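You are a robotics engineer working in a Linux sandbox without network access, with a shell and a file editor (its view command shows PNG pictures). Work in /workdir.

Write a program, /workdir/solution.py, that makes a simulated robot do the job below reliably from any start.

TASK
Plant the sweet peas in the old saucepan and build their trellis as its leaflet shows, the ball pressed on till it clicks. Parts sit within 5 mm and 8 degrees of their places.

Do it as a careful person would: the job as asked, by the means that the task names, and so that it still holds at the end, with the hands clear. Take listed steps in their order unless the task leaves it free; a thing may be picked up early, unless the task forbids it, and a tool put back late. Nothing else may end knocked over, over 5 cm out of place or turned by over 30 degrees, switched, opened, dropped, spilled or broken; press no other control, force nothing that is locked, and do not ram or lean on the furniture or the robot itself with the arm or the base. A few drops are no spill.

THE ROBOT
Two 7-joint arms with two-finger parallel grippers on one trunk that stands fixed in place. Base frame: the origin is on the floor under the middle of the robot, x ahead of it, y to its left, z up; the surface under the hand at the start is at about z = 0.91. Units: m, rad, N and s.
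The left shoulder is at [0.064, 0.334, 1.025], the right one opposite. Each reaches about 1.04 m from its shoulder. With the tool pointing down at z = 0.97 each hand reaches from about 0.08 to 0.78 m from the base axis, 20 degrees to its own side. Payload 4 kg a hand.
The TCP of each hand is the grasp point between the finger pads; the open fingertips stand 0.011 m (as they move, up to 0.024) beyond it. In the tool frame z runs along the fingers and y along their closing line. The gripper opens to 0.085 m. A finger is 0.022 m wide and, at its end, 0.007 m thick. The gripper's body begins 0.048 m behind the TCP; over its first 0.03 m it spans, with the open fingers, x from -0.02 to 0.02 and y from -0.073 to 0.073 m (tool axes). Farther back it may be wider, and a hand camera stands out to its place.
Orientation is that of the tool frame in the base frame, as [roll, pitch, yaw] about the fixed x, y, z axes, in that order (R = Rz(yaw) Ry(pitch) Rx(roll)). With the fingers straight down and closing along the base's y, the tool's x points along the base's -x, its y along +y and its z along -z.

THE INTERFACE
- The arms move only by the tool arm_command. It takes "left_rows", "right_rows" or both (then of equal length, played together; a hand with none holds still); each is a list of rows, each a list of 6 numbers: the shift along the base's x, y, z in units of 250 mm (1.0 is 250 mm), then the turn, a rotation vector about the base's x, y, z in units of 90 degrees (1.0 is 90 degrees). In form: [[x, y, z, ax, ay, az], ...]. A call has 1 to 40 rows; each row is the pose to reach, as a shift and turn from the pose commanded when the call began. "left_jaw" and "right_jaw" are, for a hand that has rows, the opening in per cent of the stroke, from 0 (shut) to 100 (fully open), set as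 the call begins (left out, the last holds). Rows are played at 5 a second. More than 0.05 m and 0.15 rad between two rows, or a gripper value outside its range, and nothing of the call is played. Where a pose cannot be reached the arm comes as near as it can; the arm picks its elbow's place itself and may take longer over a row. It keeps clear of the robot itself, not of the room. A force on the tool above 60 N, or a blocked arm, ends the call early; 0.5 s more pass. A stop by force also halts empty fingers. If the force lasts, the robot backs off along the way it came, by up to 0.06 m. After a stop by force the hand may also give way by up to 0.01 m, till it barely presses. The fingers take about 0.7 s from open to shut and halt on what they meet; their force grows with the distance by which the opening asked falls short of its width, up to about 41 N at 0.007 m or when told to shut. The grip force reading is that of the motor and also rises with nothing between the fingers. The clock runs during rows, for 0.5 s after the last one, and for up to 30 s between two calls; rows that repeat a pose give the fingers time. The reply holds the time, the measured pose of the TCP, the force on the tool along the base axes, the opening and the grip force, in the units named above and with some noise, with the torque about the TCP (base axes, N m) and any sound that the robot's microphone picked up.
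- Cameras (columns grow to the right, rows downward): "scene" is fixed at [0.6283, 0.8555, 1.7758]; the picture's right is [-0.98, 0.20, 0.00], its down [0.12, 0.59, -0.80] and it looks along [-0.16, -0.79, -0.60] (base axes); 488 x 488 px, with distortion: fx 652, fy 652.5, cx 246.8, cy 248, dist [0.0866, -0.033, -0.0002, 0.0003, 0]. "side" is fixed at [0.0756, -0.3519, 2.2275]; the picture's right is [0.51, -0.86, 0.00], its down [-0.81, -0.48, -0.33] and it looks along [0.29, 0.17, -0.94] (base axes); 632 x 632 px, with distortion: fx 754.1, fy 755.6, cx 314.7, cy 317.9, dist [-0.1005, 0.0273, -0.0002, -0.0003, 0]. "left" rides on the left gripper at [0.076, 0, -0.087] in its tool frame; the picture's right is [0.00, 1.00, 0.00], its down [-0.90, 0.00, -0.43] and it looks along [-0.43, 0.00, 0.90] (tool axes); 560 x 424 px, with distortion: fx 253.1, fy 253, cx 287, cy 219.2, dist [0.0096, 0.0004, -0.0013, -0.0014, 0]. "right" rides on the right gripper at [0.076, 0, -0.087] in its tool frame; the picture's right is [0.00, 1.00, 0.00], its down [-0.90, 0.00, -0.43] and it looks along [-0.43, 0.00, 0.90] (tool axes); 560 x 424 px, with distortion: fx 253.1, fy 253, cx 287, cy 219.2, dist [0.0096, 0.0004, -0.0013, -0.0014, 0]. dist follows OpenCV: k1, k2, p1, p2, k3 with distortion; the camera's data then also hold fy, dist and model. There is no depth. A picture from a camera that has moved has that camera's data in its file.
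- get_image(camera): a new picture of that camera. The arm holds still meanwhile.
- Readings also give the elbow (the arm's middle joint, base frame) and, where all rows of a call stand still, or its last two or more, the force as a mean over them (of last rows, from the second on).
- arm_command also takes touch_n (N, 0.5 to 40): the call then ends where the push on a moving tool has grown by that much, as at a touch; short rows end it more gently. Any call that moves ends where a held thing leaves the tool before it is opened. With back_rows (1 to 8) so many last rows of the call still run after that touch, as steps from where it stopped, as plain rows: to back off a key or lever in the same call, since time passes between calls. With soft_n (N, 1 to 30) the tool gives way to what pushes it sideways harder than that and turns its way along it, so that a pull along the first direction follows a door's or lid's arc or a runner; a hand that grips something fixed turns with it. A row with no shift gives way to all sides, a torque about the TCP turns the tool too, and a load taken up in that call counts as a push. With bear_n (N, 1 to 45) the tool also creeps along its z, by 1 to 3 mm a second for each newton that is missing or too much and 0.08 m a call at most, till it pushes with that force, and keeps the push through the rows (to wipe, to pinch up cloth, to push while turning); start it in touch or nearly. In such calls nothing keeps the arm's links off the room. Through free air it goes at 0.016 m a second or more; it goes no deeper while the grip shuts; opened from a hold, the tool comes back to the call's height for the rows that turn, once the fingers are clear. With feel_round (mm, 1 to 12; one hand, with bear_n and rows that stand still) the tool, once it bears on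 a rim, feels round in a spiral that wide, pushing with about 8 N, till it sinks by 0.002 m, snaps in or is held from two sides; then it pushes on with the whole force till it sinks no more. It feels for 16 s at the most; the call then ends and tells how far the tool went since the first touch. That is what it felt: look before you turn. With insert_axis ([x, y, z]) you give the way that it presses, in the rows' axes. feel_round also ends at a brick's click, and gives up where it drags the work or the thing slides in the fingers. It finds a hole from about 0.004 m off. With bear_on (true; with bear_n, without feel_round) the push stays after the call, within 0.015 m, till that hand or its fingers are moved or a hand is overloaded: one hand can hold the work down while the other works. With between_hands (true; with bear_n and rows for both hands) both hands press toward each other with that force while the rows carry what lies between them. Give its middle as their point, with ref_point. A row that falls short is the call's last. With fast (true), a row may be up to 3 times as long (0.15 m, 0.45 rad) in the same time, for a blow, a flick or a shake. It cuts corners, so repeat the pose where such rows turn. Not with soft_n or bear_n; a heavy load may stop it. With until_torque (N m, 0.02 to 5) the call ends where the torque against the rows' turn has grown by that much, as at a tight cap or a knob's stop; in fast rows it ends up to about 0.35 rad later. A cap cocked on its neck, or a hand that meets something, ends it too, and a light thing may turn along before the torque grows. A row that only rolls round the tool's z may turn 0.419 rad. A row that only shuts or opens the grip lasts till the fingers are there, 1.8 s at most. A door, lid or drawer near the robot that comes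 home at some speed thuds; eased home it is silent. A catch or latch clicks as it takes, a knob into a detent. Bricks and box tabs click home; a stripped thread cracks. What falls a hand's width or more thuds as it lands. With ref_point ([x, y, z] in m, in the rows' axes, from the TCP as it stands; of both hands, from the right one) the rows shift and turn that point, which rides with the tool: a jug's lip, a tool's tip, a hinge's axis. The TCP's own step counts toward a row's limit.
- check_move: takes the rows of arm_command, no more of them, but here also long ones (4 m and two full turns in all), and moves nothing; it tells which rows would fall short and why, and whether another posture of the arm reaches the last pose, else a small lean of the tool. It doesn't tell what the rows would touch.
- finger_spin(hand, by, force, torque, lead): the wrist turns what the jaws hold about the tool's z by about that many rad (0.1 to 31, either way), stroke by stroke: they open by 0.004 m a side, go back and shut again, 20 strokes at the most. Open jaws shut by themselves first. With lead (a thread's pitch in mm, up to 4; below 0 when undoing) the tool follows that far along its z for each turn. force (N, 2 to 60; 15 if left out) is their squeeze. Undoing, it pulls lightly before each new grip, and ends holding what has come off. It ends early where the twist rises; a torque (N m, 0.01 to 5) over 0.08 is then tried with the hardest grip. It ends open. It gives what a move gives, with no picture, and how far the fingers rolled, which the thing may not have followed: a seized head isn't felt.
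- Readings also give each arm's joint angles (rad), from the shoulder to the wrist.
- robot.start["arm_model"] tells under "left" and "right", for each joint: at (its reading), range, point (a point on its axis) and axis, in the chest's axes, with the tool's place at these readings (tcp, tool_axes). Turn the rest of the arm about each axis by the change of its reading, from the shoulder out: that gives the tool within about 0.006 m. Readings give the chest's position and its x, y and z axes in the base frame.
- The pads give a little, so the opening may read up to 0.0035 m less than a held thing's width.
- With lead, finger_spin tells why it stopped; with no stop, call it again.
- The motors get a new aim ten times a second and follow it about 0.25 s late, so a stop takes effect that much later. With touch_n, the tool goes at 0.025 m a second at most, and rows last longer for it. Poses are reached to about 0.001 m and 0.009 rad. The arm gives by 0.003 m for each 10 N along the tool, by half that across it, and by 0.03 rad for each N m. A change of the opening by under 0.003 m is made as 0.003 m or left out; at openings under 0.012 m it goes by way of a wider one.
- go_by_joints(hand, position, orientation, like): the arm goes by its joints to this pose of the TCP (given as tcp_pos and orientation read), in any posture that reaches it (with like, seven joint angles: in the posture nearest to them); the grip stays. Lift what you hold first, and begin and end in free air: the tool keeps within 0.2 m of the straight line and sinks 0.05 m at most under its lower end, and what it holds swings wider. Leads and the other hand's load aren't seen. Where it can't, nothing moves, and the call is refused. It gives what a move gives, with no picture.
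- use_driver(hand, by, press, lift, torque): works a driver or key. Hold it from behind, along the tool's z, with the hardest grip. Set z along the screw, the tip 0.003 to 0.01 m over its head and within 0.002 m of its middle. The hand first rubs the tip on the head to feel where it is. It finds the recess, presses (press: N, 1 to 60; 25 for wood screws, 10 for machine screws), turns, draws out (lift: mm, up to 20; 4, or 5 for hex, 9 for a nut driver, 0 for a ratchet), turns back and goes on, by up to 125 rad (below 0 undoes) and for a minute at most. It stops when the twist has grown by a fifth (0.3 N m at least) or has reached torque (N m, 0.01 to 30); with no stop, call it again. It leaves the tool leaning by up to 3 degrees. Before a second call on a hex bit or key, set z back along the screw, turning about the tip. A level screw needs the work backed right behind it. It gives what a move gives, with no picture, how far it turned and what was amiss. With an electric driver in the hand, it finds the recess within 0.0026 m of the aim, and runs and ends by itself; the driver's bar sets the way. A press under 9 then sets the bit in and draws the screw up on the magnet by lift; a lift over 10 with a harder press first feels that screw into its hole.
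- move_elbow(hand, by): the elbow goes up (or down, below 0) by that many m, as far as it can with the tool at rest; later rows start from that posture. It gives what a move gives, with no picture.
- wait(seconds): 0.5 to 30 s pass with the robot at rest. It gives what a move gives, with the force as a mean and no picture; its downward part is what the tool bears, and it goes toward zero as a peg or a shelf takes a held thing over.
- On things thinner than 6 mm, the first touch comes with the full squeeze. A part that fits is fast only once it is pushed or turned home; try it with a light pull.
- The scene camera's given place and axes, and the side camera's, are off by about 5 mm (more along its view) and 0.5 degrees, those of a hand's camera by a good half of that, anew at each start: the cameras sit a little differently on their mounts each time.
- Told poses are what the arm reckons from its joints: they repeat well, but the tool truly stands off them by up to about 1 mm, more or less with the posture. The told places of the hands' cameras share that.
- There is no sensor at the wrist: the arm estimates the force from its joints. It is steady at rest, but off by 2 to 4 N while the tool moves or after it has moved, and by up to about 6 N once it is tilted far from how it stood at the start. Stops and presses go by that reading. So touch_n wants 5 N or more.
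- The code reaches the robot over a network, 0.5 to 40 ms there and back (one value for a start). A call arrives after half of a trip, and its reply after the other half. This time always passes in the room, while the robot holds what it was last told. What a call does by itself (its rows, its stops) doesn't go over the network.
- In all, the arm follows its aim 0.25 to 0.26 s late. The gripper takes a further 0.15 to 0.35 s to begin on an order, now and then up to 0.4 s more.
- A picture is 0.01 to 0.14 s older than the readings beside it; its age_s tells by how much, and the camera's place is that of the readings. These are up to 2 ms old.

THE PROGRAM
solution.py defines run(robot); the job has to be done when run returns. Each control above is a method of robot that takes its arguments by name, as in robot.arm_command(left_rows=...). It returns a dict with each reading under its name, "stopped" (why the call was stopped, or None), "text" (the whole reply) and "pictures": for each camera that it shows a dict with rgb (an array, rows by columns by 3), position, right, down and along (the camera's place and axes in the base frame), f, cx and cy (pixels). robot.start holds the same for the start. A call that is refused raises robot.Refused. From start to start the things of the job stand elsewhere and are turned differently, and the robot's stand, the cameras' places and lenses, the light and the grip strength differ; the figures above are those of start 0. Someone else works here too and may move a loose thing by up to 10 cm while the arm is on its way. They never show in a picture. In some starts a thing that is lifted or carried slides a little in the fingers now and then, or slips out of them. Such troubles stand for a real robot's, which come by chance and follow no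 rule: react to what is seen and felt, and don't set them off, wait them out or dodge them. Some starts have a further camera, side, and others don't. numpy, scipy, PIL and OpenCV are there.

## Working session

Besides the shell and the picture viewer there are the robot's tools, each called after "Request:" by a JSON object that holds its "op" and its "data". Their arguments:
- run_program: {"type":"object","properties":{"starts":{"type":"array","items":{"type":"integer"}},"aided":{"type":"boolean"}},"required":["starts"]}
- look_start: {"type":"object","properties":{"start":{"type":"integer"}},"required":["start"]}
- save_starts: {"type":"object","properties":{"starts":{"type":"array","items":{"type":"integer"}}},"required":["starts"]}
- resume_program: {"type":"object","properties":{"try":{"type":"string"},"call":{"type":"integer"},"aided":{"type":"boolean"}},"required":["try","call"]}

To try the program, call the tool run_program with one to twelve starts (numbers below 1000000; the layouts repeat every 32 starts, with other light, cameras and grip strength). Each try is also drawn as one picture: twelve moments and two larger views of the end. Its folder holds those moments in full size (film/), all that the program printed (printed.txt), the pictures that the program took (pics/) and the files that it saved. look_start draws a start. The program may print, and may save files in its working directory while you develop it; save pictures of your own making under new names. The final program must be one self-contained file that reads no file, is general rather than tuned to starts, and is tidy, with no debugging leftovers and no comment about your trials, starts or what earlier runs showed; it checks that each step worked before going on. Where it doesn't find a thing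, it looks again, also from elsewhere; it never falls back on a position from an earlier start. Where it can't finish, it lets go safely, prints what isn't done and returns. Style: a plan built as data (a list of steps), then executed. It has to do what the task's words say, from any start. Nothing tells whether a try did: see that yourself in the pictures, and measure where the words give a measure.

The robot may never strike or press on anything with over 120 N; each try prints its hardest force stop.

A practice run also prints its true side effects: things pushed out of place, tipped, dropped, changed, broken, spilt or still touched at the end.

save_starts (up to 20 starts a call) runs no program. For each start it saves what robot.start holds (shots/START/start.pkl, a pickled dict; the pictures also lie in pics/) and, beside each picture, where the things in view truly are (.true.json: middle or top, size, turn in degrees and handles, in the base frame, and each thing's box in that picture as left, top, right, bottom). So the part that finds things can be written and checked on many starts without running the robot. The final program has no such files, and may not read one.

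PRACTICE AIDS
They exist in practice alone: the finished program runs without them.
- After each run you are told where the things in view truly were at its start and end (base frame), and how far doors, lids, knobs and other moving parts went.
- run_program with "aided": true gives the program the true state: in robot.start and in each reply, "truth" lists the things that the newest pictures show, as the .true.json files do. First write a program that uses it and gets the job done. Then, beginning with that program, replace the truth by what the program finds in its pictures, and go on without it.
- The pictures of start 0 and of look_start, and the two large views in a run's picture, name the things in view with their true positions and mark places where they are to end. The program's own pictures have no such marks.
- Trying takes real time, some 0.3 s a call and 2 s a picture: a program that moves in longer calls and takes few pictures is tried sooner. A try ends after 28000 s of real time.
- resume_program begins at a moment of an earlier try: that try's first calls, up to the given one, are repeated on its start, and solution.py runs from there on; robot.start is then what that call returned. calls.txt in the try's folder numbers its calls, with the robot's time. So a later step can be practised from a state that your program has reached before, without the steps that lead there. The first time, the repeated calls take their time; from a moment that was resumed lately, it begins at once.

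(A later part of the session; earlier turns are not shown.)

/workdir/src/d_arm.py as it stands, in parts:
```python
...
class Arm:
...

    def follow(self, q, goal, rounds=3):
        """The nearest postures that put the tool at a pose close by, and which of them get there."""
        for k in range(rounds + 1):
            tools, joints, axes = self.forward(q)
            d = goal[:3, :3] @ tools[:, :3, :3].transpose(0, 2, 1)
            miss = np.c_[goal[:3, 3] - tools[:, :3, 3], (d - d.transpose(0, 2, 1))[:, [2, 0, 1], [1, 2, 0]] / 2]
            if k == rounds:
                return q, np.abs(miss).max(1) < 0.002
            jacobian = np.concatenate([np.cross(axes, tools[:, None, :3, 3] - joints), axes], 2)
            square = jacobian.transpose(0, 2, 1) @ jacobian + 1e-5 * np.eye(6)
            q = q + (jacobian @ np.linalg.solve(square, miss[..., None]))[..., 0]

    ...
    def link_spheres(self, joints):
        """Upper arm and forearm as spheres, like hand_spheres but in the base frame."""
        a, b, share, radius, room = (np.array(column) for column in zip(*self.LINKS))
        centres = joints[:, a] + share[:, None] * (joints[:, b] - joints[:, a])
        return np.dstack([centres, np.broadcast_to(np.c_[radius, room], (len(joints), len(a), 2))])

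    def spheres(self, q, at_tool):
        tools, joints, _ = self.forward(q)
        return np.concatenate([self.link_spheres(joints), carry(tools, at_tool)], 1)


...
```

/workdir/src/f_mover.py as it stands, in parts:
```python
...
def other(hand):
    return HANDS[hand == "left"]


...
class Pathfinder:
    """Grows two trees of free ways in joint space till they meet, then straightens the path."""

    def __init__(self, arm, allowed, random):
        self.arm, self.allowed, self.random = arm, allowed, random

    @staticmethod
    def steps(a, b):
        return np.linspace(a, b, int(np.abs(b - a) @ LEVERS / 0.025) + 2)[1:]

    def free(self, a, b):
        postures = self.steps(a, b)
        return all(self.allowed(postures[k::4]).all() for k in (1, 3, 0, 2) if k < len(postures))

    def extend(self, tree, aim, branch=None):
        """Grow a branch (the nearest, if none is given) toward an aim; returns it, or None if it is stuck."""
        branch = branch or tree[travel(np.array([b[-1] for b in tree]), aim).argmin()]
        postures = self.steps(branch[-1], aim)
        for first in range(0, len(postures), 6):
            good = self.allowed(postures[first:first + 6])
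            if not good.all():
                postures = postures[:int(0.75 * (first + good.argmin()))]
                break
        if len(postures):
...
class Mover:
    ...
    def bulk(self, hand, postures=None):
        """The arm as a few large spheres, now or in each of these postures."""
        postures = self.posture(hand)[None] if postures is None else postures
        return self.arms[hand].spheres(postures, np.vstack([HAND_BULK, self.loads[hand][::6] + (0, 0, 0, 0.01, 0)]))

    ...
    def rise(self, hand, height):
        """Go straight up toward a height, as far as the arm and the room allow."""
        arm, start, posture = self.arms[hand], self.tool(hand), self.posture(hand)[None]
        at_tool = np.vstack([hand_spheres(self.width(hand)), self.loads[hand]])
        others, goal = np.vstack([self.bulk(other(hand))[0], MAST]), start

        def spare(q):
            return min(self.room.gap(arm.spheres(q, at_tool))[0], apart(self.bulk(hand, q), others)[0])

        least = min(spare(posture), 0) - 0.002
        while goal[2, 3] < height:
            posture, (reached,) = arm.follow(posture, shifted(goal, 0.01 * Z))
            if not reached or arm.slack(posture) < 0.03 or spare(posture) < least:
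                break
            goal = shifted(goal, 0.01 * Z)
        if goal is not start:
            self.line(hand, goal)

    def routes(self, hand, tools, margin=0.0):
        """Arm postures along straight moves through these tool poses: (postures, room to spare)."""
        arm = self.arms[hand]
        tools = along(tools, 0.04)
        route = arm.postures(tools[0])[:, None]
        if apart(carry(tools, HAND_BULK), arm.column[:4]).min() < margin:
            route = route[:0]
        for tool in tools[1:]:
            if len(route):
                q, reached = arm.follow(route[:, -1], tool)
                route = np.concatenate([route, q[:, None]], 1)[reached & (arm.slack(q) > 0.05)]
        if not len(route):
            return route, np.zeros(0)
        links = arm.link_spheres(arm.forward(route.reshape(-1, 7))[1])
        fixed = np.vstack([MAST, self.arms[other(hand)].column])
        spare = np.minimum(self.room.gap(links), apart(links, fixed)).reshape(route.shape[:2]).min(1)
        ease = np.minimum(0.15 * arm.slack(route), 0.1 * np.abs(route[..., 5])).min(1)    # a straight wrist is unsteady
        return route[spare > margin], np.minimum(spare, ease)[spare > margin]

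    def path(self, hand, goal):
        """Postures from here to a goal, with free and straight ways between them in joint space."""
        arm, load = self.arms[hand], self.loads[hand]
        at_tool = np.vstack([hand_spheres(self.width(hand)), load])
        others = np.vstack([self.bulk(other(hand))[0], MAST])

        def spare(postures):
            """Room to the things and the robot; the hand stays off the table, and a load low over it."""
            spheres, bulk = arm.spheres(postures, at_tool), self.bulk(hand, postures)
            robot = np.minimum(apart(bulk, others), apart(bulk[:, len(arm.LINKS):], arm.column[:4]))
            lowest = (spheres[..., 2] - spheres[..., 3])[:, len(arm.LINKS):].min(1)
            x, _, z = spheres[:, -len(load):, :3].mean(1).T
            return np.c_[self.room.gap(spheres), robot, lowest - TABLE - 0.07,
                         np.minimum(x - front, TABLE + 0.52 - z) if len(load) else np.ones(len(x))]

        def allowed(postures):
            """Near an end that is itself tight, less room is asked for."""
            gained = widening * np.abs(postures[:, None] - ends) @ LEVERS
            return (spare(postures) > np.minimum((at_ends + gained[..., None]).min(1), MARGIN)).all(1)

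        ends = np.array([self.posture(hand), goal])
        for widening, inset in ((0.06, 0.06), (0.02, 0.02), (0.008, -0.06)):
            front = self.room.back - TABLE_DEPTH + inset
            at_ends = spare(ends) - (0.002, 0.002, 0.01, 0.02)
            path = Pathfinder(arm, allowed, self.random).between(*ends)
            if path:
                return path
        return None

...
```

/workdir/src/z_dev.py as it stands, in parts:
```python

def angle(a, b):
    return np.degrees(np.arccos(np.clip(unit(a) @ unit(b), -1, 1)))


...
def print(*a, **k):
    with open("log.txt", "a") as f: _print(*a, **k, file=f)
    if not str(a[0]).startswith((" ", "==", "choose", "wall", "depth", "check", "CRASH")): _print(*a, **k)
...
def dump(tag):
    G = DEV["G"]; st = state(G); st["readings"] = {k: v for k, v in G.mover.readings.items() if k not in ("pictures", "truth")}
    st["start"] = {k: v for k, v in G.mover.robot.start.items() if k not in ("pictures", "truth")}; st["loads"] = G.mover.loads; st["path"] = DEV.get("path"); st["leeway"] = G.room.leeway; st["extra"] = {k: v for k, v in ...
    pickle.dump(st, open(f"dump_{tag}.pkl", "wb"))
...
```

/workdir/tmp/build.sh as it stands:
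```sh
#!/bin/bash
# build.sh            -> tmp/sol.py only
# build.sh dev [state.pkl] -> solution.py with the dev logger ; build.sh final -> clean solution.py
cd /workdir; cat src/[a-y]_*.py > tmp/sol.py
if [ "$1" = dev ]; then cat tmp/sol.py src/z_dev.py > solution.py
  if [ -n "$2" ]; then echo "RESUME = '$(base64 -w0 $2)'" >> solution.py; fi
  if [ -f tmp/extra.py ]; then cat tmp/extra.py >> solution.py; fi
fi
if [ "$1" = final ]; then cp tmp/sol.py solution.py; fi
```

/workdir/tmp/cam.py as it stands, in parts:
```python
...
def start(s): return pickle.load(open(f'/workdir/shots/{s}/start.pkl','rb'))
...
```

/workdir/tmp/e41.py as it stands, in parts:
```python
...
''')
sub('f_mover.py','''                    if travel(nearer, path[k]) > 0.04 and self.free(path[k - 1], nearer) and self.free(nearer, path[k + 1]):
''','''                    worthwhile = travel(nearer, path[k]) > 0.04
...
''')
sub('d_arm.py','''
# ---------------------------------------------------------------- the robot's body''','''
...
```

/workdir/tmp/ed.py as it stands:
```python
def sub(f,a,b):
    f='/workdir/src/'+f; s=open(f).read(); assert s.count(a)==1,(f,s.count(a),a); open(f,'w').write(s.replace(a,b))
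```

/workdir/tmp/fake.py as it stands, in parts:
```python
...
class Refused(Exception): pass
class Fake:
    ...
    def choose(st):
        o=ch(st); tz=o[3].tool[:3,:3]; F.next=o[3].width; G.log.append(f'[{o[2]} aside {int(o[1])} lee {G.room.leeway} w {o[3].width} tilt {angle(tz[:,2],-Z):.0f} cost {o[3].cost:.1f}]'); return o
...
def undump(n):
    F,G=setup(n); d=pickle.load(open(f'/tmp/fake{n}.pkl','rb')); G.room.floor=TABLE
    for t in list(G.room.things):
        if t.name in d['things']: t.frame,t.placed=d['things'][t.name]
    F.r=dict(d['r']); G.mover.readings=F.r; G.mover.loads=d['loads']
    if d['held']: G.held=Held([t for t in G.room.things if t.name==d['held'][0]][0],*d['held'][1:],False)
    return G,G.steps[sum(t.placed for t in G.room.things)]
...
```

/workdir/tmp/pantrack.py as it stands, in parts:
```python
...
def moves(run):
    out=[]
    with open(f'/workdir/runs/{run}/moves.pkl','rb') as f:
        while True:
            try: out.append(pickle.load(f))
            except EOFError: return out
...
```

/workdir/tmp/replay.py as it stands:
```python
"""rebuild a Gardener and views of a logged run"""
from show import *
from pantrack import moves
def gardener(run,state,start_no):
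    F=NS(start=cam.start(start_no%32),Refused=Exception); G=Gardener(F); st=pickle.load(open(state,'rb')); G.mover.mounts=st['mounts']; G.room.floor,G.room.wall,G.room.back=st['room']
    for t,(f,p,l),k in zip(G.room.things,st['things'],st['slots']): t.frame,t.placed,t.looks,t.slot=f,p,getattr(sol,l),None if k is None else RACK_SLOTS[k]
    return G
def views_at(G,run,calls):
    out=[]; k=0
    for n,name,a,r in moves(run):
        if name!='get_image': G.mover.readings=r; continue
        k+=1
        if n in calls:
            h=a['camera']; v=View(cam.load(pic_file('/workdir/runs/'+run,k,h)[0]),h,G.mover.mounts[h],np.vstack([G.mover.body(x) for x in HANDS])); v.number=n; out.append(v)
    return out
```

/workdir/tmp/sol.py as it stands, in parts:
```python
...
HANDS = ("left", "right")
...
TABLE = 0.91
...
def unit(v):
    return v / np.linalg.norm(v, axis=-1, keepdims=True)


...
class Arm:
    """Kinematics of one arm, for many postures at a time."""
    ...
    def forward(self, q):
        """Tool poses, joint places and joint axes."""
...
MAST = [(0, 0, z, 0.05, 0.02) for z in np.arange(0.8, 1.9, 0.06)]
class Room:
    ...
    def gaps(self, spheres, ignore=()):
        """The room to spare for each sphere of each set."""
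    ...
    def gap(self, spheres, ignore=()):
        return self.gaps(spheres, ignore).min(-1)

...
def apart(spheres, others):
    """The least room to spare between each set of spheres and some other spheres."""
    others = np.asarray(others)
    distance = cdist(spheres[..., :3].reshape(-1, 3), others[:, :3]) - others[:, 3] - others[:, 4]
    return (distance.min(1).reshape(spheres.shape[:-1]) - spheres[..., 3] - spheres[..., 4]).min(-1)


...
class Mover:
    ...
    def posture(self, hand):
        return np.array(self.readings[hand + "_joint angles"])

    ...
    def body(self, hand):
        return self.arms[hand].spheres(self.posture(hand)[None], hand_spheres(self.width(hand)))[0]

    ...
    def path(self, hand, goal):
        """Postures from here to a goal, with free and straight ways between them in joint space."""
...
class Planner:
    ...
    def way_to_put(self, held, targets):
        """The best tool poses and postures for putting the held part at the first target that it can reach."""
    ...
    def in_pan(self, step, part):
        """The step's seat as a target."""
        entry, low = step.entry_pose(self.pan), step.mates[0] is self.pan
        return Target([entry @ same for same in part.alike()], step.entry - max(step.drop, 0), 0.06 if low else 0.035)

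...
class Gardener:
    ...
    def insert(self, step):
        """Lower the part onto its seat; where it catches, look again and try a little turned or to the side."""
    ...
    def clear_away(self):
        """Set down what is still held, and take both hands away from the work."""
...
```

```bash
cd /workdir; grep -v "best_of" runs/046_start54/log.txt | awk '/== white hoop done/{f=1} /== dome done/{f=0} f' | cut -c1-230 | head -50; head -4 runs/046_start54/log.txt | cut -c1-200; cat tmp/pantrack.py | head -20
```

```text
== white hoop done at call 348 t 479 cpu 81
choose dome right aside False leeway 0 w 0.007 tilt 45 az 180 above 1 at [0.3286 0.1472 0.91  ]
  #349 t481 r arm jaw=25 p[ 0.3828 -0.1234  1.2117] F[-0.6  0.8  2.3] w0.0211 g0  
  fit 356_confirm_259: DOME [-0.2 -1.2 -0.0|0.1 -0.0 -0.0] 346/369
  #358 t493 r arm touch=8 p[0.3035 0.1062 0.9707] F[0.4 0.2 1. ] w0.0211 g0  
  #359 t494 r arm jaw=0 p[0.3033 0.106  0.9707] F[0.7 0.9 0.6] w0.0068 g25  
  fit 361_glance_260: DOME [-1.0 -0.7 -0.2|-0.0 -0.1 -0.0] 307/329
  REFUSED 362 go_by_joints it found no way there; nothing moved {'position': [0.347, 0.147, 1.216], 'orientation': [3.061, -1.127, 1.36], 'like': [-0.331, 0.028, -1.132, 1.873, 1.968, -0.447, -1.73]} [-0.176  0.197 -1.262  2.016  
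  #363 t501 r go_  p[0.3634 0.1822 1.2341] F[-12.4   8.7 -38.1] w0.0068 g25 stopped (right hand): the force on the tool passed its limit at 72 N (the readings are from after the stop) 
Step 'set the dome on the canes': the right arm was stopped (right hand): the force on the tool passed its limit at 72 N (the readings are from after the stop); the commanded pose is now the measured one.
  fit 364_glance_261: DOME [0.1 0.7 1.4|0.8 -1.6 0.2] 12/354
  #365 t503 l arm jaw=100 p[0.472  0.0026 1.3379] F[-7.8 -8.8  2.7] w0.0851 g0 stopped in row 1 (right hand): the force on the tool passed its limit at 64 N (the readings are from after the stop) 
  #366 t506 l go_  p[0.5143 0.0812 1.4231] F[-2.  -0.9  0.8] w0.0851 g0   SLOW 0.8 cpu 0.7
  fit 371_measure_270: DOME [0.0 0.0 0.0|-0.0 -0.0 -0.0] 190/211,260/342
  grip #371 moved 14.7 mytilt 30 dome: err[1.6 10.8 0.6] true z[1.27, 1.42] tilt 30 yaw -82.0 (mine -89.2)
Step 'set the dome on the canes': the dome has slid in the fingers.
  #376 t519 l arm jaw=100 p[0.2625 0.3791 1.3284] F[-1.8 -1.4  1.8] w0.0851 g0  
  mates [-0.1 0.9 -0.1|0.0 -0.5 0.0]; [-0.6 -0.2 -0.0|-0.3 -0.2 -0.0]; [-0.5 -0.2 0.0|-0.1 0.0 0.0]
  fit 380_measure_279: DOME [-0.1 0.1 0.2|0.0 -0.0 0.0] 350/361,309/332; CANE [0.1 0.1 -0.2|0.1 0.0 0.0] 98/157,19/26; CANE [0.0 -0.1 0.0|0.0 0.0 0.0] 67/103,21/25; CANE [-0.4 0.1 -0.0|-0.2 -0.1 0.0] 65/89,0/0
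  grip #380 moved 1.2 mytilt 0 dome: err[-1.2 0.9 -0.9] true z[1.25, 1.326] tilt 0 yaw -91.0 (mine -90.7)
  mates [0.1 -0.1 0.0|-0.0 -0.0 -0.0]; [-0.1 -0.1 -0.0|-0.0 0.0 0.0]; [0.1 -0.1 0.0|0.1 0.1 0.0]
  fit 383_measure_288: DOME [-0.0 0.0 0.1|0.0 0.0 0.0] 333/344,307/331; CANE [0.2 -0.1 -0.1|-0.0 -0.0 -0.0] 102/155,17/31; CANE [0.2 -0.1 -0.0|0.0 0.0 0.0] 69/103,21/31; CANE [-0.1 0.0 0.0|-0.1 -0.0 0.0] 66/87,0/0
  grip #383 moved 0.4 mytilt 0 dome: err[-1.3 0.7 -0.5] true z[1.226, 1.302] tilt 0 yaw -91.0 (mine -90.5)
  #385 t532 r arm touch=6 p[ 0.4293 -0.1244  1.267 ] F[0.7 0.2 0.2] w0.0068 g25  
  #386 t533 r arm touch=6 p[ 0.4295 -0.1244  1.2574] F[0.  0.4 2.9] w0.0068 g25  
  mates [-0.4 0.1 0.0|-0.1 0.2 -0.0]; [-0.1 0.4 0.0|-0.0 -0.0 -0.0]; [0.1 0.2 -0.0|-0.1 -0.1 0.0]
  fit 388_measure_297: DOME [-0.0 -0.0 0.0|0.0 0.0 0.0] 316/324,294/330; CANE [-0.1 0.2 0.0|0.1 0.1 -0.0] 73/157,16/45; CANE [0.0 0.1 0.0|0.0 0.1 0.0] 62/104,16/43; CANE [-0.0 0.1 0.0|-0.1 -0.0 0.0] 46/87,0/2
  grip #388 moved 0.2 mytilt 0 dome: err[-0.5 0.9 -0.9] true z[1.199, 1.276] tilt 0 yaw -91.0 (mine -91.1)
  #390 t536 r arm jaw=16 p[ 0.4293 -0.1244  1.2575] F[0.  0.3 0.6] w0.0141 g0  
  #391 t539 r arm touch=8 p[ 0.4111 -0.1551  1.2851] F[ 1.4 -0.4 -0.6] w0.0141 g0  
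  fit 393_find_at_298: DOME [0.5 -1.1 -0.8|0.1 0.1 0.2] 377/394,314/365
  fit 393_find_at_299: DOME [0.6 -1.0 -0.2|-0.2 0.1 0.2] 377/394,314/363
   True dome: err[-1.1 0.7 -0.6] true z[1.199, 1.275] tilt 0 yaw -91.0 (mine -90.8)
  #34 t58 l go_  p[0.3977 0.068  1.1345] F[-0.6 -0.8  0.5] w0.0851 g0   SLOW 0.8 cpu 0.9
  #37 t64 r go_  p[ 0.4772 -0.087   1.1386] F[-0.3 -0.3  0.6] w0.0851 g0   SLOW 0.8 cpu 0.0
  #39 t68 r go_  p[ 0.4015 -0.1041  1.1211] F[-0.1 -0.1 -0.2] w0.0851 g0   SLOW 0.7 cpu 0.5
  #47 t84 r go_  p[ 0.3473 -0.1383  1.0608] F[-1.3 -0.6  0.7] w0.0851 g0  qerr 0.24
import pickle,sys,numpy as np
def moves(run):
    out=[]
    with open(f'/workdir/runs/{run}/moves.pkl','rb') as f:
        while True:
            try: out.append(pickle.load(f))
            except EOFError: return out
if __name__=='__main__':
    last={}
    for n,name,k,r in moves(sys.argv[1]):
        tr=r.get('truth')
        if not tr or name!='get_image': continue
        for t in (tr['things'] if isinstance(tr,dict) else tr):
            if any(w in t['name'] for w in sys.argv[2].split(',')):
                v=np.r_[t['centre'],t['yaw']/1000]; key=t['name']
                if key not in last or np.abs(v-last[key][0]).max()>0.0025: print(n,'since',last.get(key,(0,0))[1],key,t['centre'],t['yaw'],t['tilt'])
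                last[key]=(v,n)
```

```bash
cd /workdir/tmp; python3 - <<'E'
from pantrack import *
np.set_printoptions(precision=3,suppress=True,linewidth=200)
for n,name,k,r in moves('046_start54'):
    if 347<=n<=367 and name!='get_image':
        print(n,name,k.get('hand',''),f"t{r['t']:.1f}",'R',np.array(r['right_tcp_pos']),np.array(r['right_joint angles']),'L',np.array(r['left_tcp_pos']), ('like',np.array(k['like'])) if n>=360 and 'like' in k else '')
        if n in (362,363): print('   elbow',r['right_elbow'],r['left_elbow'],np.array(r['left_joint angles']),r['right_wrist_force'],r['left_wrist_force'])
E
ls ../runs/046_start54/pics | awk -F_ '$1>=395 && $1<=450' | grep png | tr '\n' ' '; python3 show.py 046_start54 361_glance 364_glance 371_measure
```

```text
349 arm_command  t480.6 R [ 0.383 -0.123  1.212] [ 0.393  0.134 -0.827  1.459  0.785  1.709 -1.689] L [0.479 0.011 1.338] 
350 go_by_joints right t482.5 R [ 0.37  -0.044  1.186] [ 0.506  0.209 -0.88   1.457  0.815  1.625 -1.688] L [0.479 0.011 1.338] 
351 go_by_joints right t483.7 R [0.336 0.034 1.16 ] [ 0.625  0.283 -0.925  1.459  0.84   1.536 -1.676] L [0.479 0.011 1.338] 
352 go_by_joints right t485.2 R [0.379 0.056 1.134] [ 0.478  0.276 -1.002  1.662  1.021  1.244 -1.658] L [0.479 0.011 1.339] 
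353 go_by_joints right t486.7 R [0.388 0.079 1.102] [ 0.302  0.298 -1.143  1.859  1.236  0.99  -1.655] L [0.479 0.011 1.339] 
354 go_by_joints right t488.2 R [0.356 0.091 1.059] [ 0.18   0.269 -1.178  2.063  1.412  0.667 -1.639] L [0.479 0.011 1.339] 
355 go_by_joints right t489.7 R [0.285 0.08  1.003] [-0.002  0.284 -1.318  2.267  1.639  0.405 -1.648] L [0.478 0.011 1.339] 
357 arm_command  t490.5 R [0.286 0.08  1.003] [ 0.002  0.286 -1.314  2.258  1.597  0.41  -1.616] L [0.479 0.011 1.338] 
358 arm_command  t492.8 R [0.303 0.106 0.971] [ 0.192  0.473 -1.196  2.236  1.836  0.559 -1.782] L [0.479 0.011 1.338] 
359 arm_command  t494.1 R [0.303 0.106 0.971] [ 0.194  0.475 -1.197  2.241  1.855  0.567 -1.803] L [0.479 0.011 1.338] 
360 arm_command  t496.0 R [0.303 0.106 1.022] [ 0.047  0.333 -1.295  2.15   1.454  0.452 -1.428] L [0.479 0.011 1.338] 
362 go_by_joints right t499.4 R [0.342 0.155 1.142] [-0.176  0.197 -1.262  2.016  1.656  0.021 -1.517] L [0.479 0.011 1.339] ('like', array([-0.142,  0.18 , -1.213,  2.012,  1.711,  0.003, -1.579]))
   elbow [0.1329, -0.3532, 1.4389] [0.1799, 0.2541, 1.4209] [ 0.611  0.337  0.522  0.702 -0.775  1.791  2.22 ] [-3.0, -3.8, -6.2] [-2.1, -1.6, 1.5]
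363 go_by_joints right t500.9 R [0.363 0.182 1.234] [-0.236  0.155 -1.279  1.871  1.649 -0.066 -1.532] L [0.477 0.008 1.34 ] ('like', array([-0.236,  0.104, -1.173,  1.943,  1.84 , -0.222, -1.654]))
   elbow [0.115, -0.353, 1.441] [0.1789, 0.253, 1.4209] [ 0.614  0.337  0.517  0.696 -0.78   1.794  2.22 ] [-12.4, 8.7, -38.1] [-3.4, -0.6, 3.9]
365 arm_command  t502.6 R [0.376 0.185 1.323] [-0.314  0.079 -1.26   1.759  1.501 -0.19  -1.419] L [0.472 0.003 1.338] 
366 go_by_joints left t505.6 R [0.384 0.181 1.337] [-0.323  0.042 -1.223  1.761  1.356 -0.222 -1.29 ] L [0.514 0.081 1.423] ('like', array([ 0.534,  0.138,  0.56 ,  0.89 , -0.822,  1.514,  2.189]))
367 go_by_joints left t507.2 R [0.384 0.181 1.337] [-0.321  0.042 -1.223  1.761  1.356 -0.222 -1.29 ] L [0.447 0.25  1.45 ] ('like', array([ 0.393, -0.149,  0.672,  1.123, -0.774,  1.536,  2.352]))
400_right.png 405_right.png 409_right.png 415_left.png 416_right.png 425_left.png 426_right.png 428_left.png 429_right.png 433_left.png 434_right.png 438_left.png 439_right.png 450_right.png 
```

View /workdir/tmp/a.png

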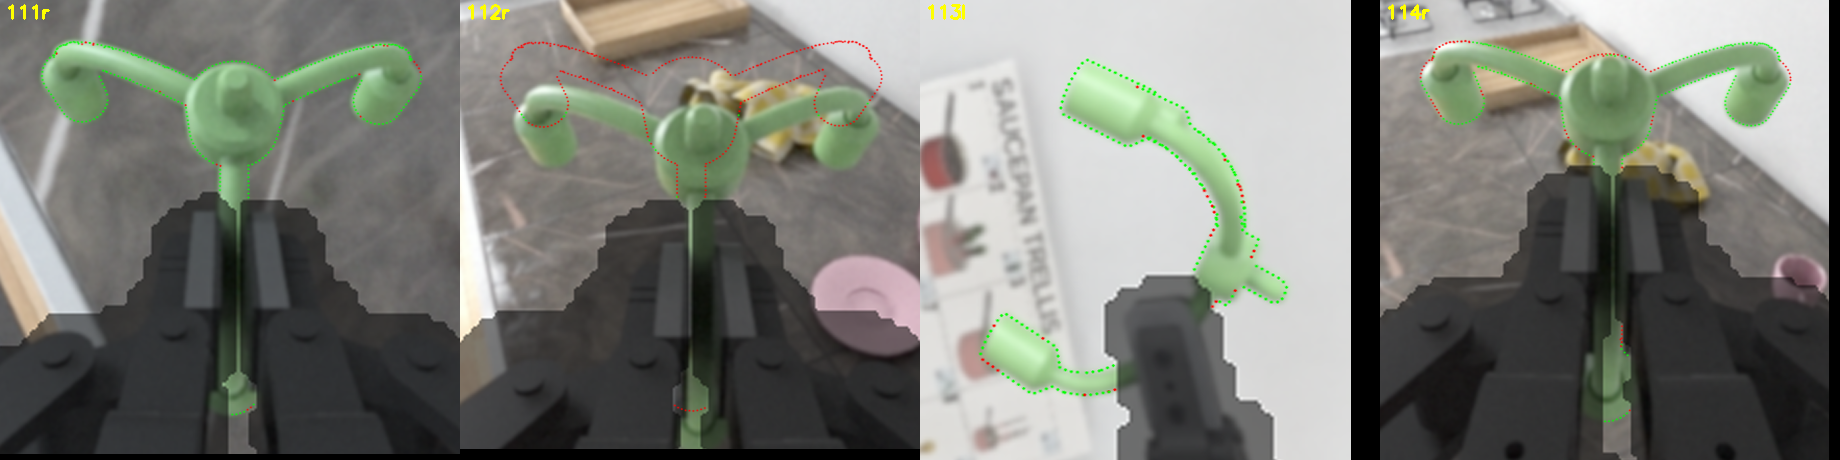

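```bash
cd /workdir/tmp; cat > t51.py <<'E'
"""tracking error of go_by_joints against nearness to a singular posture"""
from replay import *
import os
rows=[]
arms={h:Arm(cam.start(0),h) for h in HANDS}
def sv(arm,q):
    tools,joints,axes=arm.forward(q)
    J=np.concatenate([np.cross(axes,tools[:,None,:3,3]-joints)/0.3,axes],2)
    return np.linalg.svd(J,compute_uv=False)[:,-1]
for run in sorted(glob.glob('/workdir/runs/0[34]*')):
    if not os.path.exists(run+'/moves.pkl'): continue
    run=os.path.basename(run); last=None
    for n,name,k,r in moves(run):
        if name=='get_image': continue
        if name=='go_by_joints' and last is not None:
            h=k['hand']; q0=np.array(last[h+'_joint angles']); q1=np.array(k['like']); qs=np.linspace(q0,q1,9)
            s=sv(arms[h],qs)
            e=np.linalg.norm(np.array(r[h+'_tcp_pos'])-k['position'])
            rows.append((run,n,s.min(),s[-1],e,np.linalg.norm(r[h+'_wrist_force']),q1[1],q1[4],q1[5],q1[3],bool(r['stopped'])))
        last=r
pickle.dump(rows,open('sing.pkl','wb'))
A=np.array([r[2:] for r in rows],float); print(len(A))
edges=[0,.02,.04,.06,.08,.1,.13,.16,.2,.25,.3,.4,.5,2]
for col,name in ((1,'at goal'),(0,'least on the way')):
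    print(name)
    for a,b in zip(edges,edges[1:]):
        m=(A[:,col]>=a)&(A[:,col]<b)
        if col==0: m&=A[:,1]>0.2
        if m.any(): print(f' {a:.2f}-{b:.2f} n{m.sum():6d} err med {1000*np.median(A[m,2]):.1f} p99 {1000*np.percentile(A[m,2],99):.1f} max {1000*A[m,2].max():.1f} F max {A[m,3].max():.0f} stopped {A[m,-1].sum():.0f}')
for r in sorted(rows,key=lambda r:-r[4])[:14]: print(r[0],r[1],np.round(r[2:],3))
E
python3 t51.py
```

```text
13885
at goal
 0.00-0.02 n    41 err med 0.6 p99 7.0 max 7.2 F max 8 stopped 0
 0.02-0.04 n    63 err med 0.6 p99 139.5 max 356.1 F max 9 stopped 1
 0.04-0.06 n    83 err med 0.5 p99 2.0 max 3.5 F max 6 stopped 1
 0.06-0.08 n   110 err med 0.5 p99 1.3 max 54.4 F max 41 stopped 1
 0.08-0.10 n   139 err med 0.5 p99 1.1 max 1.2 F max 9 stopped 0
 0.10-0.13 n   265 err med 0.5 p99 1.2 max 1.2 F max 9 stopped 0
 0.13-0.16 n   330 err med 0.6 p99 1.3 max 1.5 F max 8 stopped 0
 0.16-0.20 n   808 err med 0.5 p99 1.2 max 1.8 F max 8 stopped 0
 0.20-0.25 n  1672 err med 0.5 p99 1.2 max 1.8 F max 9 stopped 1
 0.25-0.30 n  2126 err med 0.5 p99 1.2 max 1.5 F max 7 stopped 0
 0.30-0.40 n  5569 err med 0.5 p99 1.2 max 14.1 F max 8 stopped 1
 0.40-0.50 n  2581 err med 0.5 p99 1.1 max 59.1 F max 8 stopped 1
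 0.50-2.00 n    98 err med 0.5 p99 1.1 max 1.2 F max 7 stopped 0
least on the way
 0.00-0.02 n     5 err med 0.5 p99 0.6 max 0.6 F max 3 stopped 0
 0.02-0.04 n     7 err med 0.4 p99 1.0 max 1.0 F max 4 stopped 0
 0.04-0.06 n    12 err med 0.5 p99 0.7 max 0.7 F max 6 stopped 0
 0.06-0.08 n    15 err med 0.5 p99 0.9 max 0.9 F max 5 stopped 0
 0.08-0.10 n    22 err med 0.6 p99 1.0 max 1.0 F max 4 stopped 0
 0.10-0.13 n    74 err med 0.5 p99 1.1 max 1.5 F max 6 stopped 0
 0.13-0.16 n   139 err med 0.5 p99 1.0 max 1.1 F max 9 stopped 0
 0.16-0.20 n   434 err med 0.5 p99 1.1 max 1.3 F max 8 stopped 0
 0.20-0.25 n  1999 err med 0.5 p99 1.2 max 1.8 F max 8 stopped 1
 0.25-0.30 n  2233 err med 0.5 p99 1.2 max 1.7 F max 8 stopped 0
 0.30-0.40 n  5300 err med 0.5 p99 1.2 max 59.1 F max 8 stopped 2
 0.40-0.50 n  1763 err med 0.5 p99 1.1 max 1.6 F max 7 stopped 0
 0.50-2.00 n    43 err med 0.5 p99 1.0 max 1.1 F max 7 stopped 0
030_start65 296 [ 0.028  0.028  0.356  1.122  0.084 -1.371 -0.085  1.828  1.   ]
042_start267 432 [0.389 0.456 0.059 2.335 0.508 0.121 1.635 1.451 1.   ]
046_start54 363 [ 0.012  0.078  0.054 41.001  0.104  1.84  -0.222  1.943  1.   ]
034_start140 326 [0.343 0.392 0.014 3.693 0.083 0.27  1.108 1.792 1.   ]
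036_start199 364 [ 0.009  0.009  0.007  7.656  0.151 -1.473  0.015  1.988  0.   ]
034_start99 160 [ 0.008  0.018  0.007  5.784  0.126 -1.69  -0.049  2.064  0.   ]
046_start21 163 [ 0.006  0.033  0.007  8.885 -0.039  1.492  0.099  2.035  0.   ]
043_start291 172 [ 0.008  0.008  0.005  4.871 -0.083 -1.763 -0.01   2.175  0.   ]
037_start233 177 [ 0.055  0.055  0.003  2.147 -0.123  1.198 -0.171  2.116  1.   ]
043_start260 368 [0.021 0.021 0.002 3.517 0.355 1.684 0.039 1.967 0.   ]
034_start129 181 [ 0.014  0.014  0.002  5.427  0.171 -1.666 -0.005  1.963  0.   ]
034_start135 398 [ 0.348  0.348  0.002  2.36   0.336 -0.564  1.564  1.139  0.   ]
030_start74 247 [ 0.186  0.186  0.002  1.987 -0.019  1.716 -0.599  2.136  0.   ]
036_start202 297 [ 0.364  0.364  0.002  4.007  0.908  1.758 -1.459  1.299  0.   ]
```

```bash
cd /workdir/tmp; python3 - <<'E'
from replay import *
np.set_printoptions(precision=3,suppress=True,linewidth=200)
G=gardener('046_start54','/workdir/runs/046_start54/state_348.pkl',0); M=G.mover
for n,name,k,r in moves('046_start54'):
    if 360<=n<=366 and name!='get_image':
        M.readings=r; a=M.body('right').copy(); b=M.body('left').copy(); a[:,4]=b[:,4]=0
        d=cdist(a[:,:3],b[:,:3])-a[:,3:4]-b[:,3]; i,j=np.unravel_index(d.argmin(),d.shape)
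        g=G.room.gaps(a[None])[0]
        print(n,'arms gap',round(d.min(),3),i,j,a[i,:3],'things gap',round(g.min(),3),g.argmin(), r['right_wrist_force'],r['right_ft_torque'],r['left_wrist_force'])
        if 'position' in k: print('   goal',np.array(k['position']))
for run,c in (('030_start65',296),('037_start233',177),('042_start267',432),('034_start140',326)):
    for n,name,k,r in moves(run):
        if n==c: print(run,r['stopped'][:120])
E
```

```text
360 arms gap 0.182 210 184 [0.296 0.035 1.175] things gap 0.033 55 [0.9, -1.0, 0.2] [0.04, 0.16, 0.12] [-1.9, -2.0, 0.8]
362 arms gap 0.102 210 184 [0.332 0.044 1.27 ] things gap 0.04 0 [-3.0, -3.8, -6.2] [0.53, -0.38, -0.11] [-2.1, -1.6, 1.5]
   goal [0.343 0.156 1.143]
363 arms gap 0.059 210 207 [0.345 0.052 1.344] things gap 0.04 0 [-12.4, 8.7, -38.1] [2.64, -1.64, -0.87] [-3.4, -0.6, 3.9]
   goal [0.348 0.158 1.188]
365 arms gap 0.002 210 207 [0.351 0.044 1.413] things gap 0.04 0 [-6.7, 7.9, -1.1] [-0.34, -0.2, -0.64] [-7.8, -8.8, 2.7]
366 arms gap 0.041 207 207 [0.354 0.099 1.431] things gap 0.04 0 [1.5, -0.5, -0.8] [-0.03, 0.01, 0.32] [-2.0, -0.9, 0.8]
   goal [0.514 0.08  1.423]
030_start65 stopped (right hand): the held thing left the tool; the commanded pose is now the measured one
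037_start233 stopped (right hand): the held thing left the tool; the commanded pose is now the measured one
042_start267 stopped (right hand): the held thing left the tool; the commanded pose is now the measured one
034_start140 stopped (right hand): the held thing left the tool; the commanded pose is now the measured one
```

```bash
cd /workdir/tmp; cat fake.py | cut -c1-240; cat dry.sh; python3 - <<'E'
from replay import *
import os,collections
arms={h:Arm(cam.start(0),h) for h in HANDS}
def sv(arm,q):
    tools,joints,axes=arm.forward(q)
    J=np.concatenate([np.cross(axes,tools[:,None,:3,3]-joints)/0.3,axes],2)
    return np.linalg.svd(J,compute_uv=False)[:,-1]
S=[]
for run in sorted(glob.glob('/workdir/runs/04[236]*')):
    run=os.path.basename(run)
    for n,name,k,r in moves(run):
        if name=='arm_command' and 'touch_n' in k:
            h='left' if 'left_rows' in k else 'right'; q=np.array(r[h+'_joint angles']); S.append((sv(arms[h],q[None])[0],run,n,np.round(q,2)))
S.sort(key=lambda s:s[0]); print(len(S),np.percentile([s[0] for s in S],[0,0.5,1,2,5,10,50]))
for s in S[:12]: print(s)
E
```

```text
"""kinematics-only dry run with truth as vision"""
import sys,time,traceback,warnings; warnings.simplefilter('ignore')
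import sol
from dev import *
class Refused(Exception): pass
class Fake:
    Refused=Refused
    def __init__(s,n):
        s.start=cam.start(n); s.r=dict(s.start); s.arms={h:Arm(s.start,h) for h in HANDS}; s.t=0; s.n=0; s.grip=None
    def set(s,h,q):
        T=s.arms[h].forward(q[None])[0][0]; s.r[h+'_joint angles']=list(q); s.r[h+'_tcp_pos']=T[:3,3]; s.r[h+'_orientation']=Rotation.from_matrix(T[:3,:3]).as_euler('xyz'); s.r['stopped']=None; s.r['text']=''; s.n+=1
        return dict(s.r)
    def go_by_joints(s,hand,position,orientation,like):
        s.t+=0.7+3*np.abs(np.array(like)-s.r[hand+'_joint angles']).max(); return s.set(hand,np.array(like))
    def arm_command(s,**k):
        h='left' if 'left_rows' in k else 'right'; q=np.array(s.r[h+'_joint angles']); T=s.arms[h].forward(q[None])[0][0]
        if h+'_jaw' in k: s.r[h+'_width']=k[h+'_jaw']*0.00085 if not s.grip else s.next
        for r in k[h+'_rows']:
            r=np.array(r)*np.repeat([0.25,np.pi/2],3); G=pose(T[:3,3]+r[:3],twist(r)[:3,:3]@T[:3,:3]); q2,ok=s.arms[h].follow(q[None],G); q=q2[0]; s.t+=0.2
            if not ok[0] or s.arms[h].slack(q)<0: print('   !! line unreachable',h,s.arms[h].slack(q)); break
        s.t+=0.5
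        return s.set(h,q)
NAMES={'old red saucepan':'saucepan','cane rack':'rack','beaded cane':'cane','sweet pea label':'label','blue trellis hoop':'blue','white trellis hoop':'white','green trellis dome':'dome','yellow ball finial':'ball','sweet pea seedling':'see
def setup(n):
    F=Fake(n); G=Gardener(F); T=true_frames(truth(n)); G.room.measure(start_views(n)); G.room.wall=round(G.room.wall/0.05)*0.05+0.001
    fr={NAMES[k]:v for k,v in T.items() if k in NAMES}
    if 'ball' in fr:
        t=[t for t in truth(n) if 'ball' in t['name']][0]; fr['ball']=[pose(t['centre'])@turn(Z,t['yaw'])@turn(Y,90)@pose((0,0,-0.0197))]
    if 'rack' not in fr: fr['rack']=[pose(np.mean([f[:3,3] for f in fr['cane']+fr['label']],0)-0.005*Z,fr['label'][0][:3,:3])]
    def find(thing,*a,**k):
        if thing.frame is None:
            l=fr.get(thing.name.split()[0])
            if l: thing.frame=l.pop()
            else: G.room.things.remove(thing); [st.parts.remove(thing) for st in G.steps if thing in st.parts]; print('  no truth for',thing.name)
        return True
    G.eyes.find=G.eyes.spot=find; G.eyes.confirm=lambda *a:True; G.eyes.heed=lambda *a:None
    class V: hand='left'; told=np.eye(4)
    G.mover.view=lambda h:V(); sol.fit=lambda *a,**k:{h:np.eye(4) for h in HANDS}; G.room.measure=lambda v:None
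    def check(step,part,hand):
        if np.linalg.norm((part.frame-step.entry_pose(G.pan))[:2,3])>0.02: return False
        part.placed=True; part.frame=G.pan.frame@step.seat if step.parts[0].period!=120 else shifted(part.frame,((G.pan.frame@step.seat)[2,3]-part.frame[2,3])*Z); return True
    G.check=check; G.press=lambda st:setattr(G.mover,'snapped',True); G.measure=lambda *a,**k:(G.held.in_tool,True); G.glance=lambda:None; G.log=[]; ch=G.choose
    def choose(st):
        o=ch(st); tz=o[3].tool[:3,:3]; F.next=o[3].width; G.log.append(f'[{o[2]} aside {int(o[1])} lee {G.room.leeway} w {o[3].width} tilt {angle(tz[:,2],-Z):.0f} cost {o[3].cost:.1f}]'); return o
    G.choose=choose
    jaw=G.mover.jaw
    def j(h,w):
        F.grip=abs(w-0.03)<1e-6 and F.next==0.038 or w<0.002 or abs(w-0.0145)<1e-6; return jaw(h,w)
    G.mover.jaw=j
    return F,G
import pickle
def dump(G,n):
    pickle.dump({'things':{t.name:(t.frame,t.placed) for t in G.room.things},'r':G.mover.readings,'held':G.held and (G.held.part.name,G.held.hand,G.held.in_tool,G.held.width,None),'loads':G.mover.loads},open(f'/tmp/fake{n}.pkl','wb'))
def undump(n):
    F,G=setup(n); d=pickle.load(open(f'/tmp/fake{n}.pkl','rb')); G.room.floor=TABLE
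    for t in list(G.room.things):
        if t.name in d['things']: t.frame,t.placed=d['things'][t.name]
    F.r=dict(d['r']); G.mover.readings=F.r; G.mover.loads=d['loads']
    if d['held']: G.held=Held([t for t in G.room.things if t.name==d['held'][0]][0],*d['held'][1:],False)
    return G,G.steps[sum(t.placed for t in G.room.things)]
if __name__=='__main__':
  sol.print=lambda *a:None if a[0] in ('depth',) else print('   ',*a)
  for n in map(int,sys.argv[1:]):
    t0=time.time(); F,G=setup(n); print(f'== {n} wall {G.room.wall:.3f} back {G.room.back:.3f}')
    try:
        G.eyes.survey(); print(f'survey cpu {time.time()-t0:.1f} sim {F.t:.0f} calls {F.n}')
        for st in G.steps:
            t0=time.time(); s0=F.t; n0=F.n; G.cur=st
            if not [p for p in st.parts if not p.placed]: continue
            G.carry_out(st); print(f'{st.name:30s}',*G.log,f'cpu {time.time()-t0:.1f} sim {F.t-s0:.0f} calls {F.n-n0}'); G.log.clear()
        G.clear_away()
    except Trouble as e: print('TROUBLE',e,[f.name for f in traceback.extract_tb(e.__traceback__)]); dump(G,n)
#!/bin/bash
cd /workdir/tmp; export OMP_NUM_THREADS=1 OPENBLAS_NUM_THREADS=1
python -u fake.py 0 1 2 3 4 5 6 7 > f1.txt 2>&1 &
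python -u fake.py 8 9 10 11 12 13 14 15 > f2.txt 2>&1 &
wait
1740 [0.0459 0.0805 0.0983 0.1184 0.1518 0.1752 0.3294]
(np.float64(0.04592557621346865), '042_start256', 161, array([-1.  , -0.04, -0.65,  2.44,  0.72, -0.18,  2.49]))
(np.float64(0.06181307777231102), '046_start25', 154, array([-0.26,  0.07,  0.03,  2.23, -1.1 ,  0.19, -1.87]))
(np.float64(0.06481339280137866), '042_start262', 154, array([-0.34,  0.14, -0.08,  2.14, -0.9 ,  0.16, -2.1 ]))
(np.float64(0.07344277232634218), '046_start50', 150, array([-0.3 ,  0.01,  0.03,  2.29, -1.14,  0.24, -1.78]))
(np.float64(0.07371402611311162), '042_start265', 157, array([-0.24,  0.17,  0.06,  2.22, -2.05,  0.22, -0.92]))
(np.float64(0.07490690326432002), '043_start297', 159, array([-0.2 ,  0.17,  0.1 ,  2.22,  1.12, -0.23,  2.2 ]))
(np.float64(0.07564302721382345), '043_start264', 378, array([ 0.78,  0.18,  0.02,  2.3 , -1.97,  0.24, -0.94]))
(np.float64(0.08002043373589444), '043_start289', 226, array([ 0.24,  0.16, -0.32,  2.33, -1.08,  0.23,  1.46]))
(np.float64(0.08047886097149001), '043_start266', 203, array([-1.41, -0.13, -1.78,  2.12, -1.62, -0.25, -1.82]))
(np.float64(0.08053637106272558), '043_start266', 204, array([-1.4 , -0.13, -1.77,  2.12, -1.62, -0.25, -1.82]))
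(np.float64(0.08775088598838415), '043_start299', 62, array([-1.73, -0.13, -1.54,  2.11, -0.15,  1.03, -1.55]))
(np.float64(0.08796767975487907), '042_start270', 166, array([-1.13, -0.09, -0.69,  2.37,  1.91, -0.27,  1.41]))
```

Request:
{"op": "save_starts", "data": {"starts": [16,17,18,19,20,21,22,23,24,25,26,27]}}

```text
shots/16: start.pkl, pics/000_scene.true.json, pics/000_right.true.json, pics/000_left.true.json, pics/000_side.true.json
shots/17: start.pkl, pics/000_scene.true.json, pics/000_right.true.json, pics/000_left.true.json, pics/000_side.true.json
shots/18: start.pkl, pics/000_scene.true.json, pics/000_right.true.json, pics/000_left.true.json, pics/000_side.true.json
shots/19: start.pkl, pics/000_scene.true.json, pics/000_right.true.json, pics/000_left.true.json, pics/000_side.true.json
shots/20: start.pkl, pics/000_scene.true.json, pics/000_right.true.json, pics/000_left.true.json, pics/000_side.true.json
shots/21: start.pkl, pics/000_scene.true.json, pics/000_right.true.json, pics/000_left.true.json, pics/000_side.true.json
shots/22: start.pkl, pics/000_scene.true.json, pics/000_right.true.json, pics/000_left.true.json, pics/000_side.true.json
shots/23: start.pkl, pics/000_scene.true.json, pics/000_right.true.json, pics/000_left.true.json, pics/000_side.true.json
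shots/24: start.pkl, pics/000_scene.true.json, pics/000_right.true.json, pics/000_left.true.json, pics/000_side.true.json
shots/25: start.pkl, pics/000_scene.true.json, pics/000_right.true.json, pics/000_left.true.json, pics/000_side.true.json
shots/26: start.pkl, pics/000_scene.true.json, pics/000_right.true.json, pics/000_left.true.json, pics/000_side.true.json
shots/27: start.pkl, pics/000_scene.true.json, pics/000_right.true.json, pics/000_left.true.json, pics/000_side.true.json
```

```bash
cd /workdir; python3 - <<'E'
import sys; sys.path.insert(0,'tmp')
from ed import sub
sub('d_arm.py','''            jacobian = np.concatenate([np.cross(axes, tools[:, None, :3, 3] - joints), axes], 2)
            square''','''            jacobian = self.jacobian(tools, joints, axes)
            square''')
sub('d_arm.py','''    def follow(self, q, goal, rounds=3):''','''    @staticmethod
    def jacobian(tools, joints, axes):
        return np.concatenate([np.cross(axes, tools[:, None, :3, 3] - joints), axes], 2)

    def steadiness(self, q):
        """How far the postures are from singular ones, in which the arm jerks; it counts like a room to spare."""
        jacobian = self.jacobian(*self.forward(q)) / np.repeat([0.3, 1], 3)
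        return (np.linalg.svd(jacobian, compute_uv=False)[:, -1] - 0.06) / 4

    def follow(self, q, goal, rounds=3):''')
sub('f_mover.py','''        links = arm.link_spheres(arm.forward(route.reshape(-1, 7))[1])
        fixed = np.vstack([MAST, self.arms[other(hand)].column])
        spare = np.minimum(self.room.gap(links), apart(links, fixed)).reshape(route.shape[:2]).min(1)
''','''        postures, fixed = route.reshape(-1, 7), np.vstack([MAST, self.arms[other(hand)].column])
        links = arm.link_spheres(arm.forward(postures)[1])
        spare = np.minimum.reduce([self.room.gap(links), apart(links, fixed), arm.steadiness(postures)])
        spare = spare.reshape(route.shape[:2]).min(1)
''')
sub('f_mover.py','''            return np.c_[self.room.gap(spheres), robot, lowest - TABLE - 0.07,
''','''            return np.c_[self.room.gap(spheres), robot, arm.steadiness(postures), lowest - TABLE - 0.07,
''')
sub('f_mover.py','''spare(ends) - (0.002, 0.002, 0.01, 0.02)''','''spare(ends) - (0.002, 0.002, 0.002, 0.01, 0.02)''')
sub('f_mover.py','''            return min(self.room.gap(arm.spheres(q, at_tool))[0], apart(self.bulk(hand, q), others)[0])

        least = min(spare(posture), 0) - 0.002
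''','''            return np.r_[self.room.gap(arm.spheres(q, at_tool)), apart(self.bulk(hand, q), others), arm.steadiness(q)]

        least = np.minimum(spare(posture), 0) - 0.002
''')
sub('f_mover.py','''or spare(posture) < least:''','''or (spare(posture) < least).any():''')
s=open('tmp/fake.py').read()
if 'def angle' not in s:
    s=s.replace("class Refused(Exception): pass","def angle(a,b): return np.degrees(np.arccos(np.clip(unit(a)@unit(b),-1,1)))\nclass Refused(Exception): pass")
    s=s.replace("s.t+=0.7+3*","s.least=min(getattr(s,'least',9),4*s.arms[hand].steadiness(np.linspace(s.r[hand+'_joint angles'],like,12)).min()+0.06); s.t+=0.7+3*")
    s=s.replace("        G.clear_away()\n","        G.clear_away(); print('total sim',round(F.t),'least sv',round(F.least,3))\n")
    open('tmp/fake.py','w').write(s)
E
bash tmp/build.sh; cd tmp; grep -n "def start" -A4 cam.py; grep -n "def truth" -A6 dev.py lib*.py | head -20
cat > dry.sh <<'E'
#!/bin/bash
cd /workdir/tmp; export OMP_NUM_THREADS=1 OPENBLAS_NUM_THREADS=1
python -u fake.py $(seq 0 2 ${1:-27}) > f1.txt 2>&1 &
python -u fake.py $(seq 1 2 ${1:-27}) > f2.txt 2>&1 &
wait
E
timeout 560 bash dry.sh; grep -h "==\|total\|TROUBLE\|aside 1\|lee 0\.\|!!\|Step\|Error\|left out\|second" f1.txt f2.txt | cut -c1-170 | paste -sd' ' | sed 's/== /\n/g' | cut -c1-330
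```

```text
21:def start(s): return pickle.load(open(f'/workdir/shots/{s}/start.pkl','rb'))
22-def tri(ps,uvs):
23-    A=np.zeros((3,3)); b=np.zeros(3)
24-    for p,uv in zip(ps,uvs):
25-        d=rays(p,[uv])[0]; M=np.eye(3)-np.outer(d,d); A+=M; b+=M@np.asarray(p['position'])

0 wall -0.499 back 0.665     Step 'stand the label in its slot': no free way for the right arm.     Step 'stand the label in its slot': no free way for the right arm.     Step 'stand the label in its slot': no free way for the right arm.     Step 'stand the label in its slot': no free way for the right arm. TROUBLE step 'stand t
2 wall -0.499 back 0.667 slide on the blue hoop         [left aside 0 lee 0.002 w 0.0244 tilt 40 cost 0.8] cpu 4.2 sim 50 calls 28 total sim 499 least sv 0.112 
4 wall -0.499 back 0.717 total sim 497 least sv 0.101 
6 wall -0.499 back 0.717 total sim 454 least sv 0.102 
8 wall -0.499 back 0.711 total sim 467 least sv 0.105 
10 wall -0.599 back 0.715 total sim 474 least sv 0.102 
12 wall -0.499 back 0.663 total sim 436 least sv 0.175 
14 wall -0.499 back 0.667 total sim 493 least sv 0.173 
16 wall -0.599 back 0.617 total sim 478 least sv 0.101 
18 wall -0.499 back 0.663 total sim 452 least sv 0.163 
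20 wall -0.599 back 0.615 total sim 476 least sv 0.1 
22 wall -0.499 back 0.669 
1 wall -0.549 back 0.715     Step 'stand the label in its slot': no free way for the right arm. slide on the blue hoop         [left aside 1 lee 0 w 0.007 tilt 40 cost 1.0] [right aside 0 lee 0 w 0.0244 tilt 50 cost 0.0] cpu 36.9 sim 79 calls 47 total sim 483 least sv 0.11 
3 wall -0.599 back 0.719 total sim 497 least sv 0.1 
5 wall -0.499 back 0.669 total sim 483 least sv 0.146 
7 wall -0.549 back 0.665 total sim 474 least sv 0.107 
9 wall -0.499 back 0.715     Step 'stand the label in its slot': no free way for the right arm.     Step 'stand the label in its slot': no free way for the right arm.     Step 'stand the label in its slot': no free way for the right arm.     Step 'stand the label in its slot': no free way for the right arm. TROUBLE step 'stand t
11 wall -0.599 back 0.613 press on the ball              [right aside 1 lee 0 w 0.0395 tilt 90 cost 3.0] [right aside 0 lee 0 w 0.03 tilt 88 cost 0.9] cpu 61.1 sim 71 calls 41 total sim 525 least sv 0.1 
13 wall -0.499 back 0.675 total sim 470 least sv 0.108 
15 wall -0.549 back 0.667 total sim 443 least sv 0.103 
17 wall -0.499 back 0.667 total sim 447 least sv 0.102 
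19 wall -0.599 back 0.619
```

```bash
cd /workdir/tmp; pkill -f fake.py; grep -A12 "== 0 " f1.txt | cut -c1-200; python3 - <<'E'
from fake import *
np.set_printoptions(precision=3,suppress=True,linewidth=200)
for n in (0,9):
    G,st=undump(n); M=G.mover; arm=M.arms['right']; sv=lambda q:4*arm.steadiness(np.atleast_2d(q))+0.06
    print(n,'held',G.held and G.held.part.name,'now',M.posture('right'),sv(M.posture('right')))
    if G.held: tools,route=G.planner.way_to_put(G.held,[G.planner.in_pan(st,G.held.part)])
    else: route=G.choose(st)[-1]
    print(' goal',route[0],sv(route))
    real=arm.steadiness; arm.steadiness=lambda q:np.ones(len(q)); t0=time.time(); p=M.path('right',route[0]); arm.steadiness=real
    print(' free path',p and len(p),time.time()-t0)
    for a,b in zip(p,p[1:]): print('   ',b,sv(np.linspace(a,b,8)))
E
```

```text
== 0 wall -0.499 back 0.665
survey cpu 6.9 sim 83 calls 44
plant seedling 1               [right aside 0 lee 0 w 0.038 tilt 0 cost 0.0] cpu 3.3 sim 29 calls 19
plant seedling 2               [right aside 0 lee 0 w 0.038 tilt 0 cost 0.0] cpu 3.5 sim 33 calls 22
plant seedling 3               [right aside 0 lee 0 w 0.038 tilt 0 cost 0.0] cpu 3.8 sim 33 calls 23
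    Step 'stand the label in its slot': no free way for the right arm.
    Step 'stand the label in its slot': no free way for the right arm.
    Step 'stand the label in its slot': no free way for the right arm.
    Step 'stand the label in its slot': no free way for the right arm.
TROUBLE step 'stand the label in its slot' keeps failing ['<module>', 'carry_out']
== 2 wall -0.499 back 0.667
survey cpu 7.1 sim 83 calls 40
plant seedling 1               [right aside 0 lee 0 w 0.038 tilt 0 cost 0.0] cpu 3.5 sim 38 calls 26
0 held label now [-1.852 -0.406 -1.     2.316 -1.431  0.795 -1.541] [0.234]
 goal [-0.848 -0.026 -1.846  1.903 -2.224 -1.114 -1.642] [0.161 0.18  0.218 0.254 0.24  0.213]
 free path None 6.579243421554565Traceback (most recent call last):
  File "<stdin>", line 11, in <module>
TypeError: 'NoneType' object is not subscriptable
```

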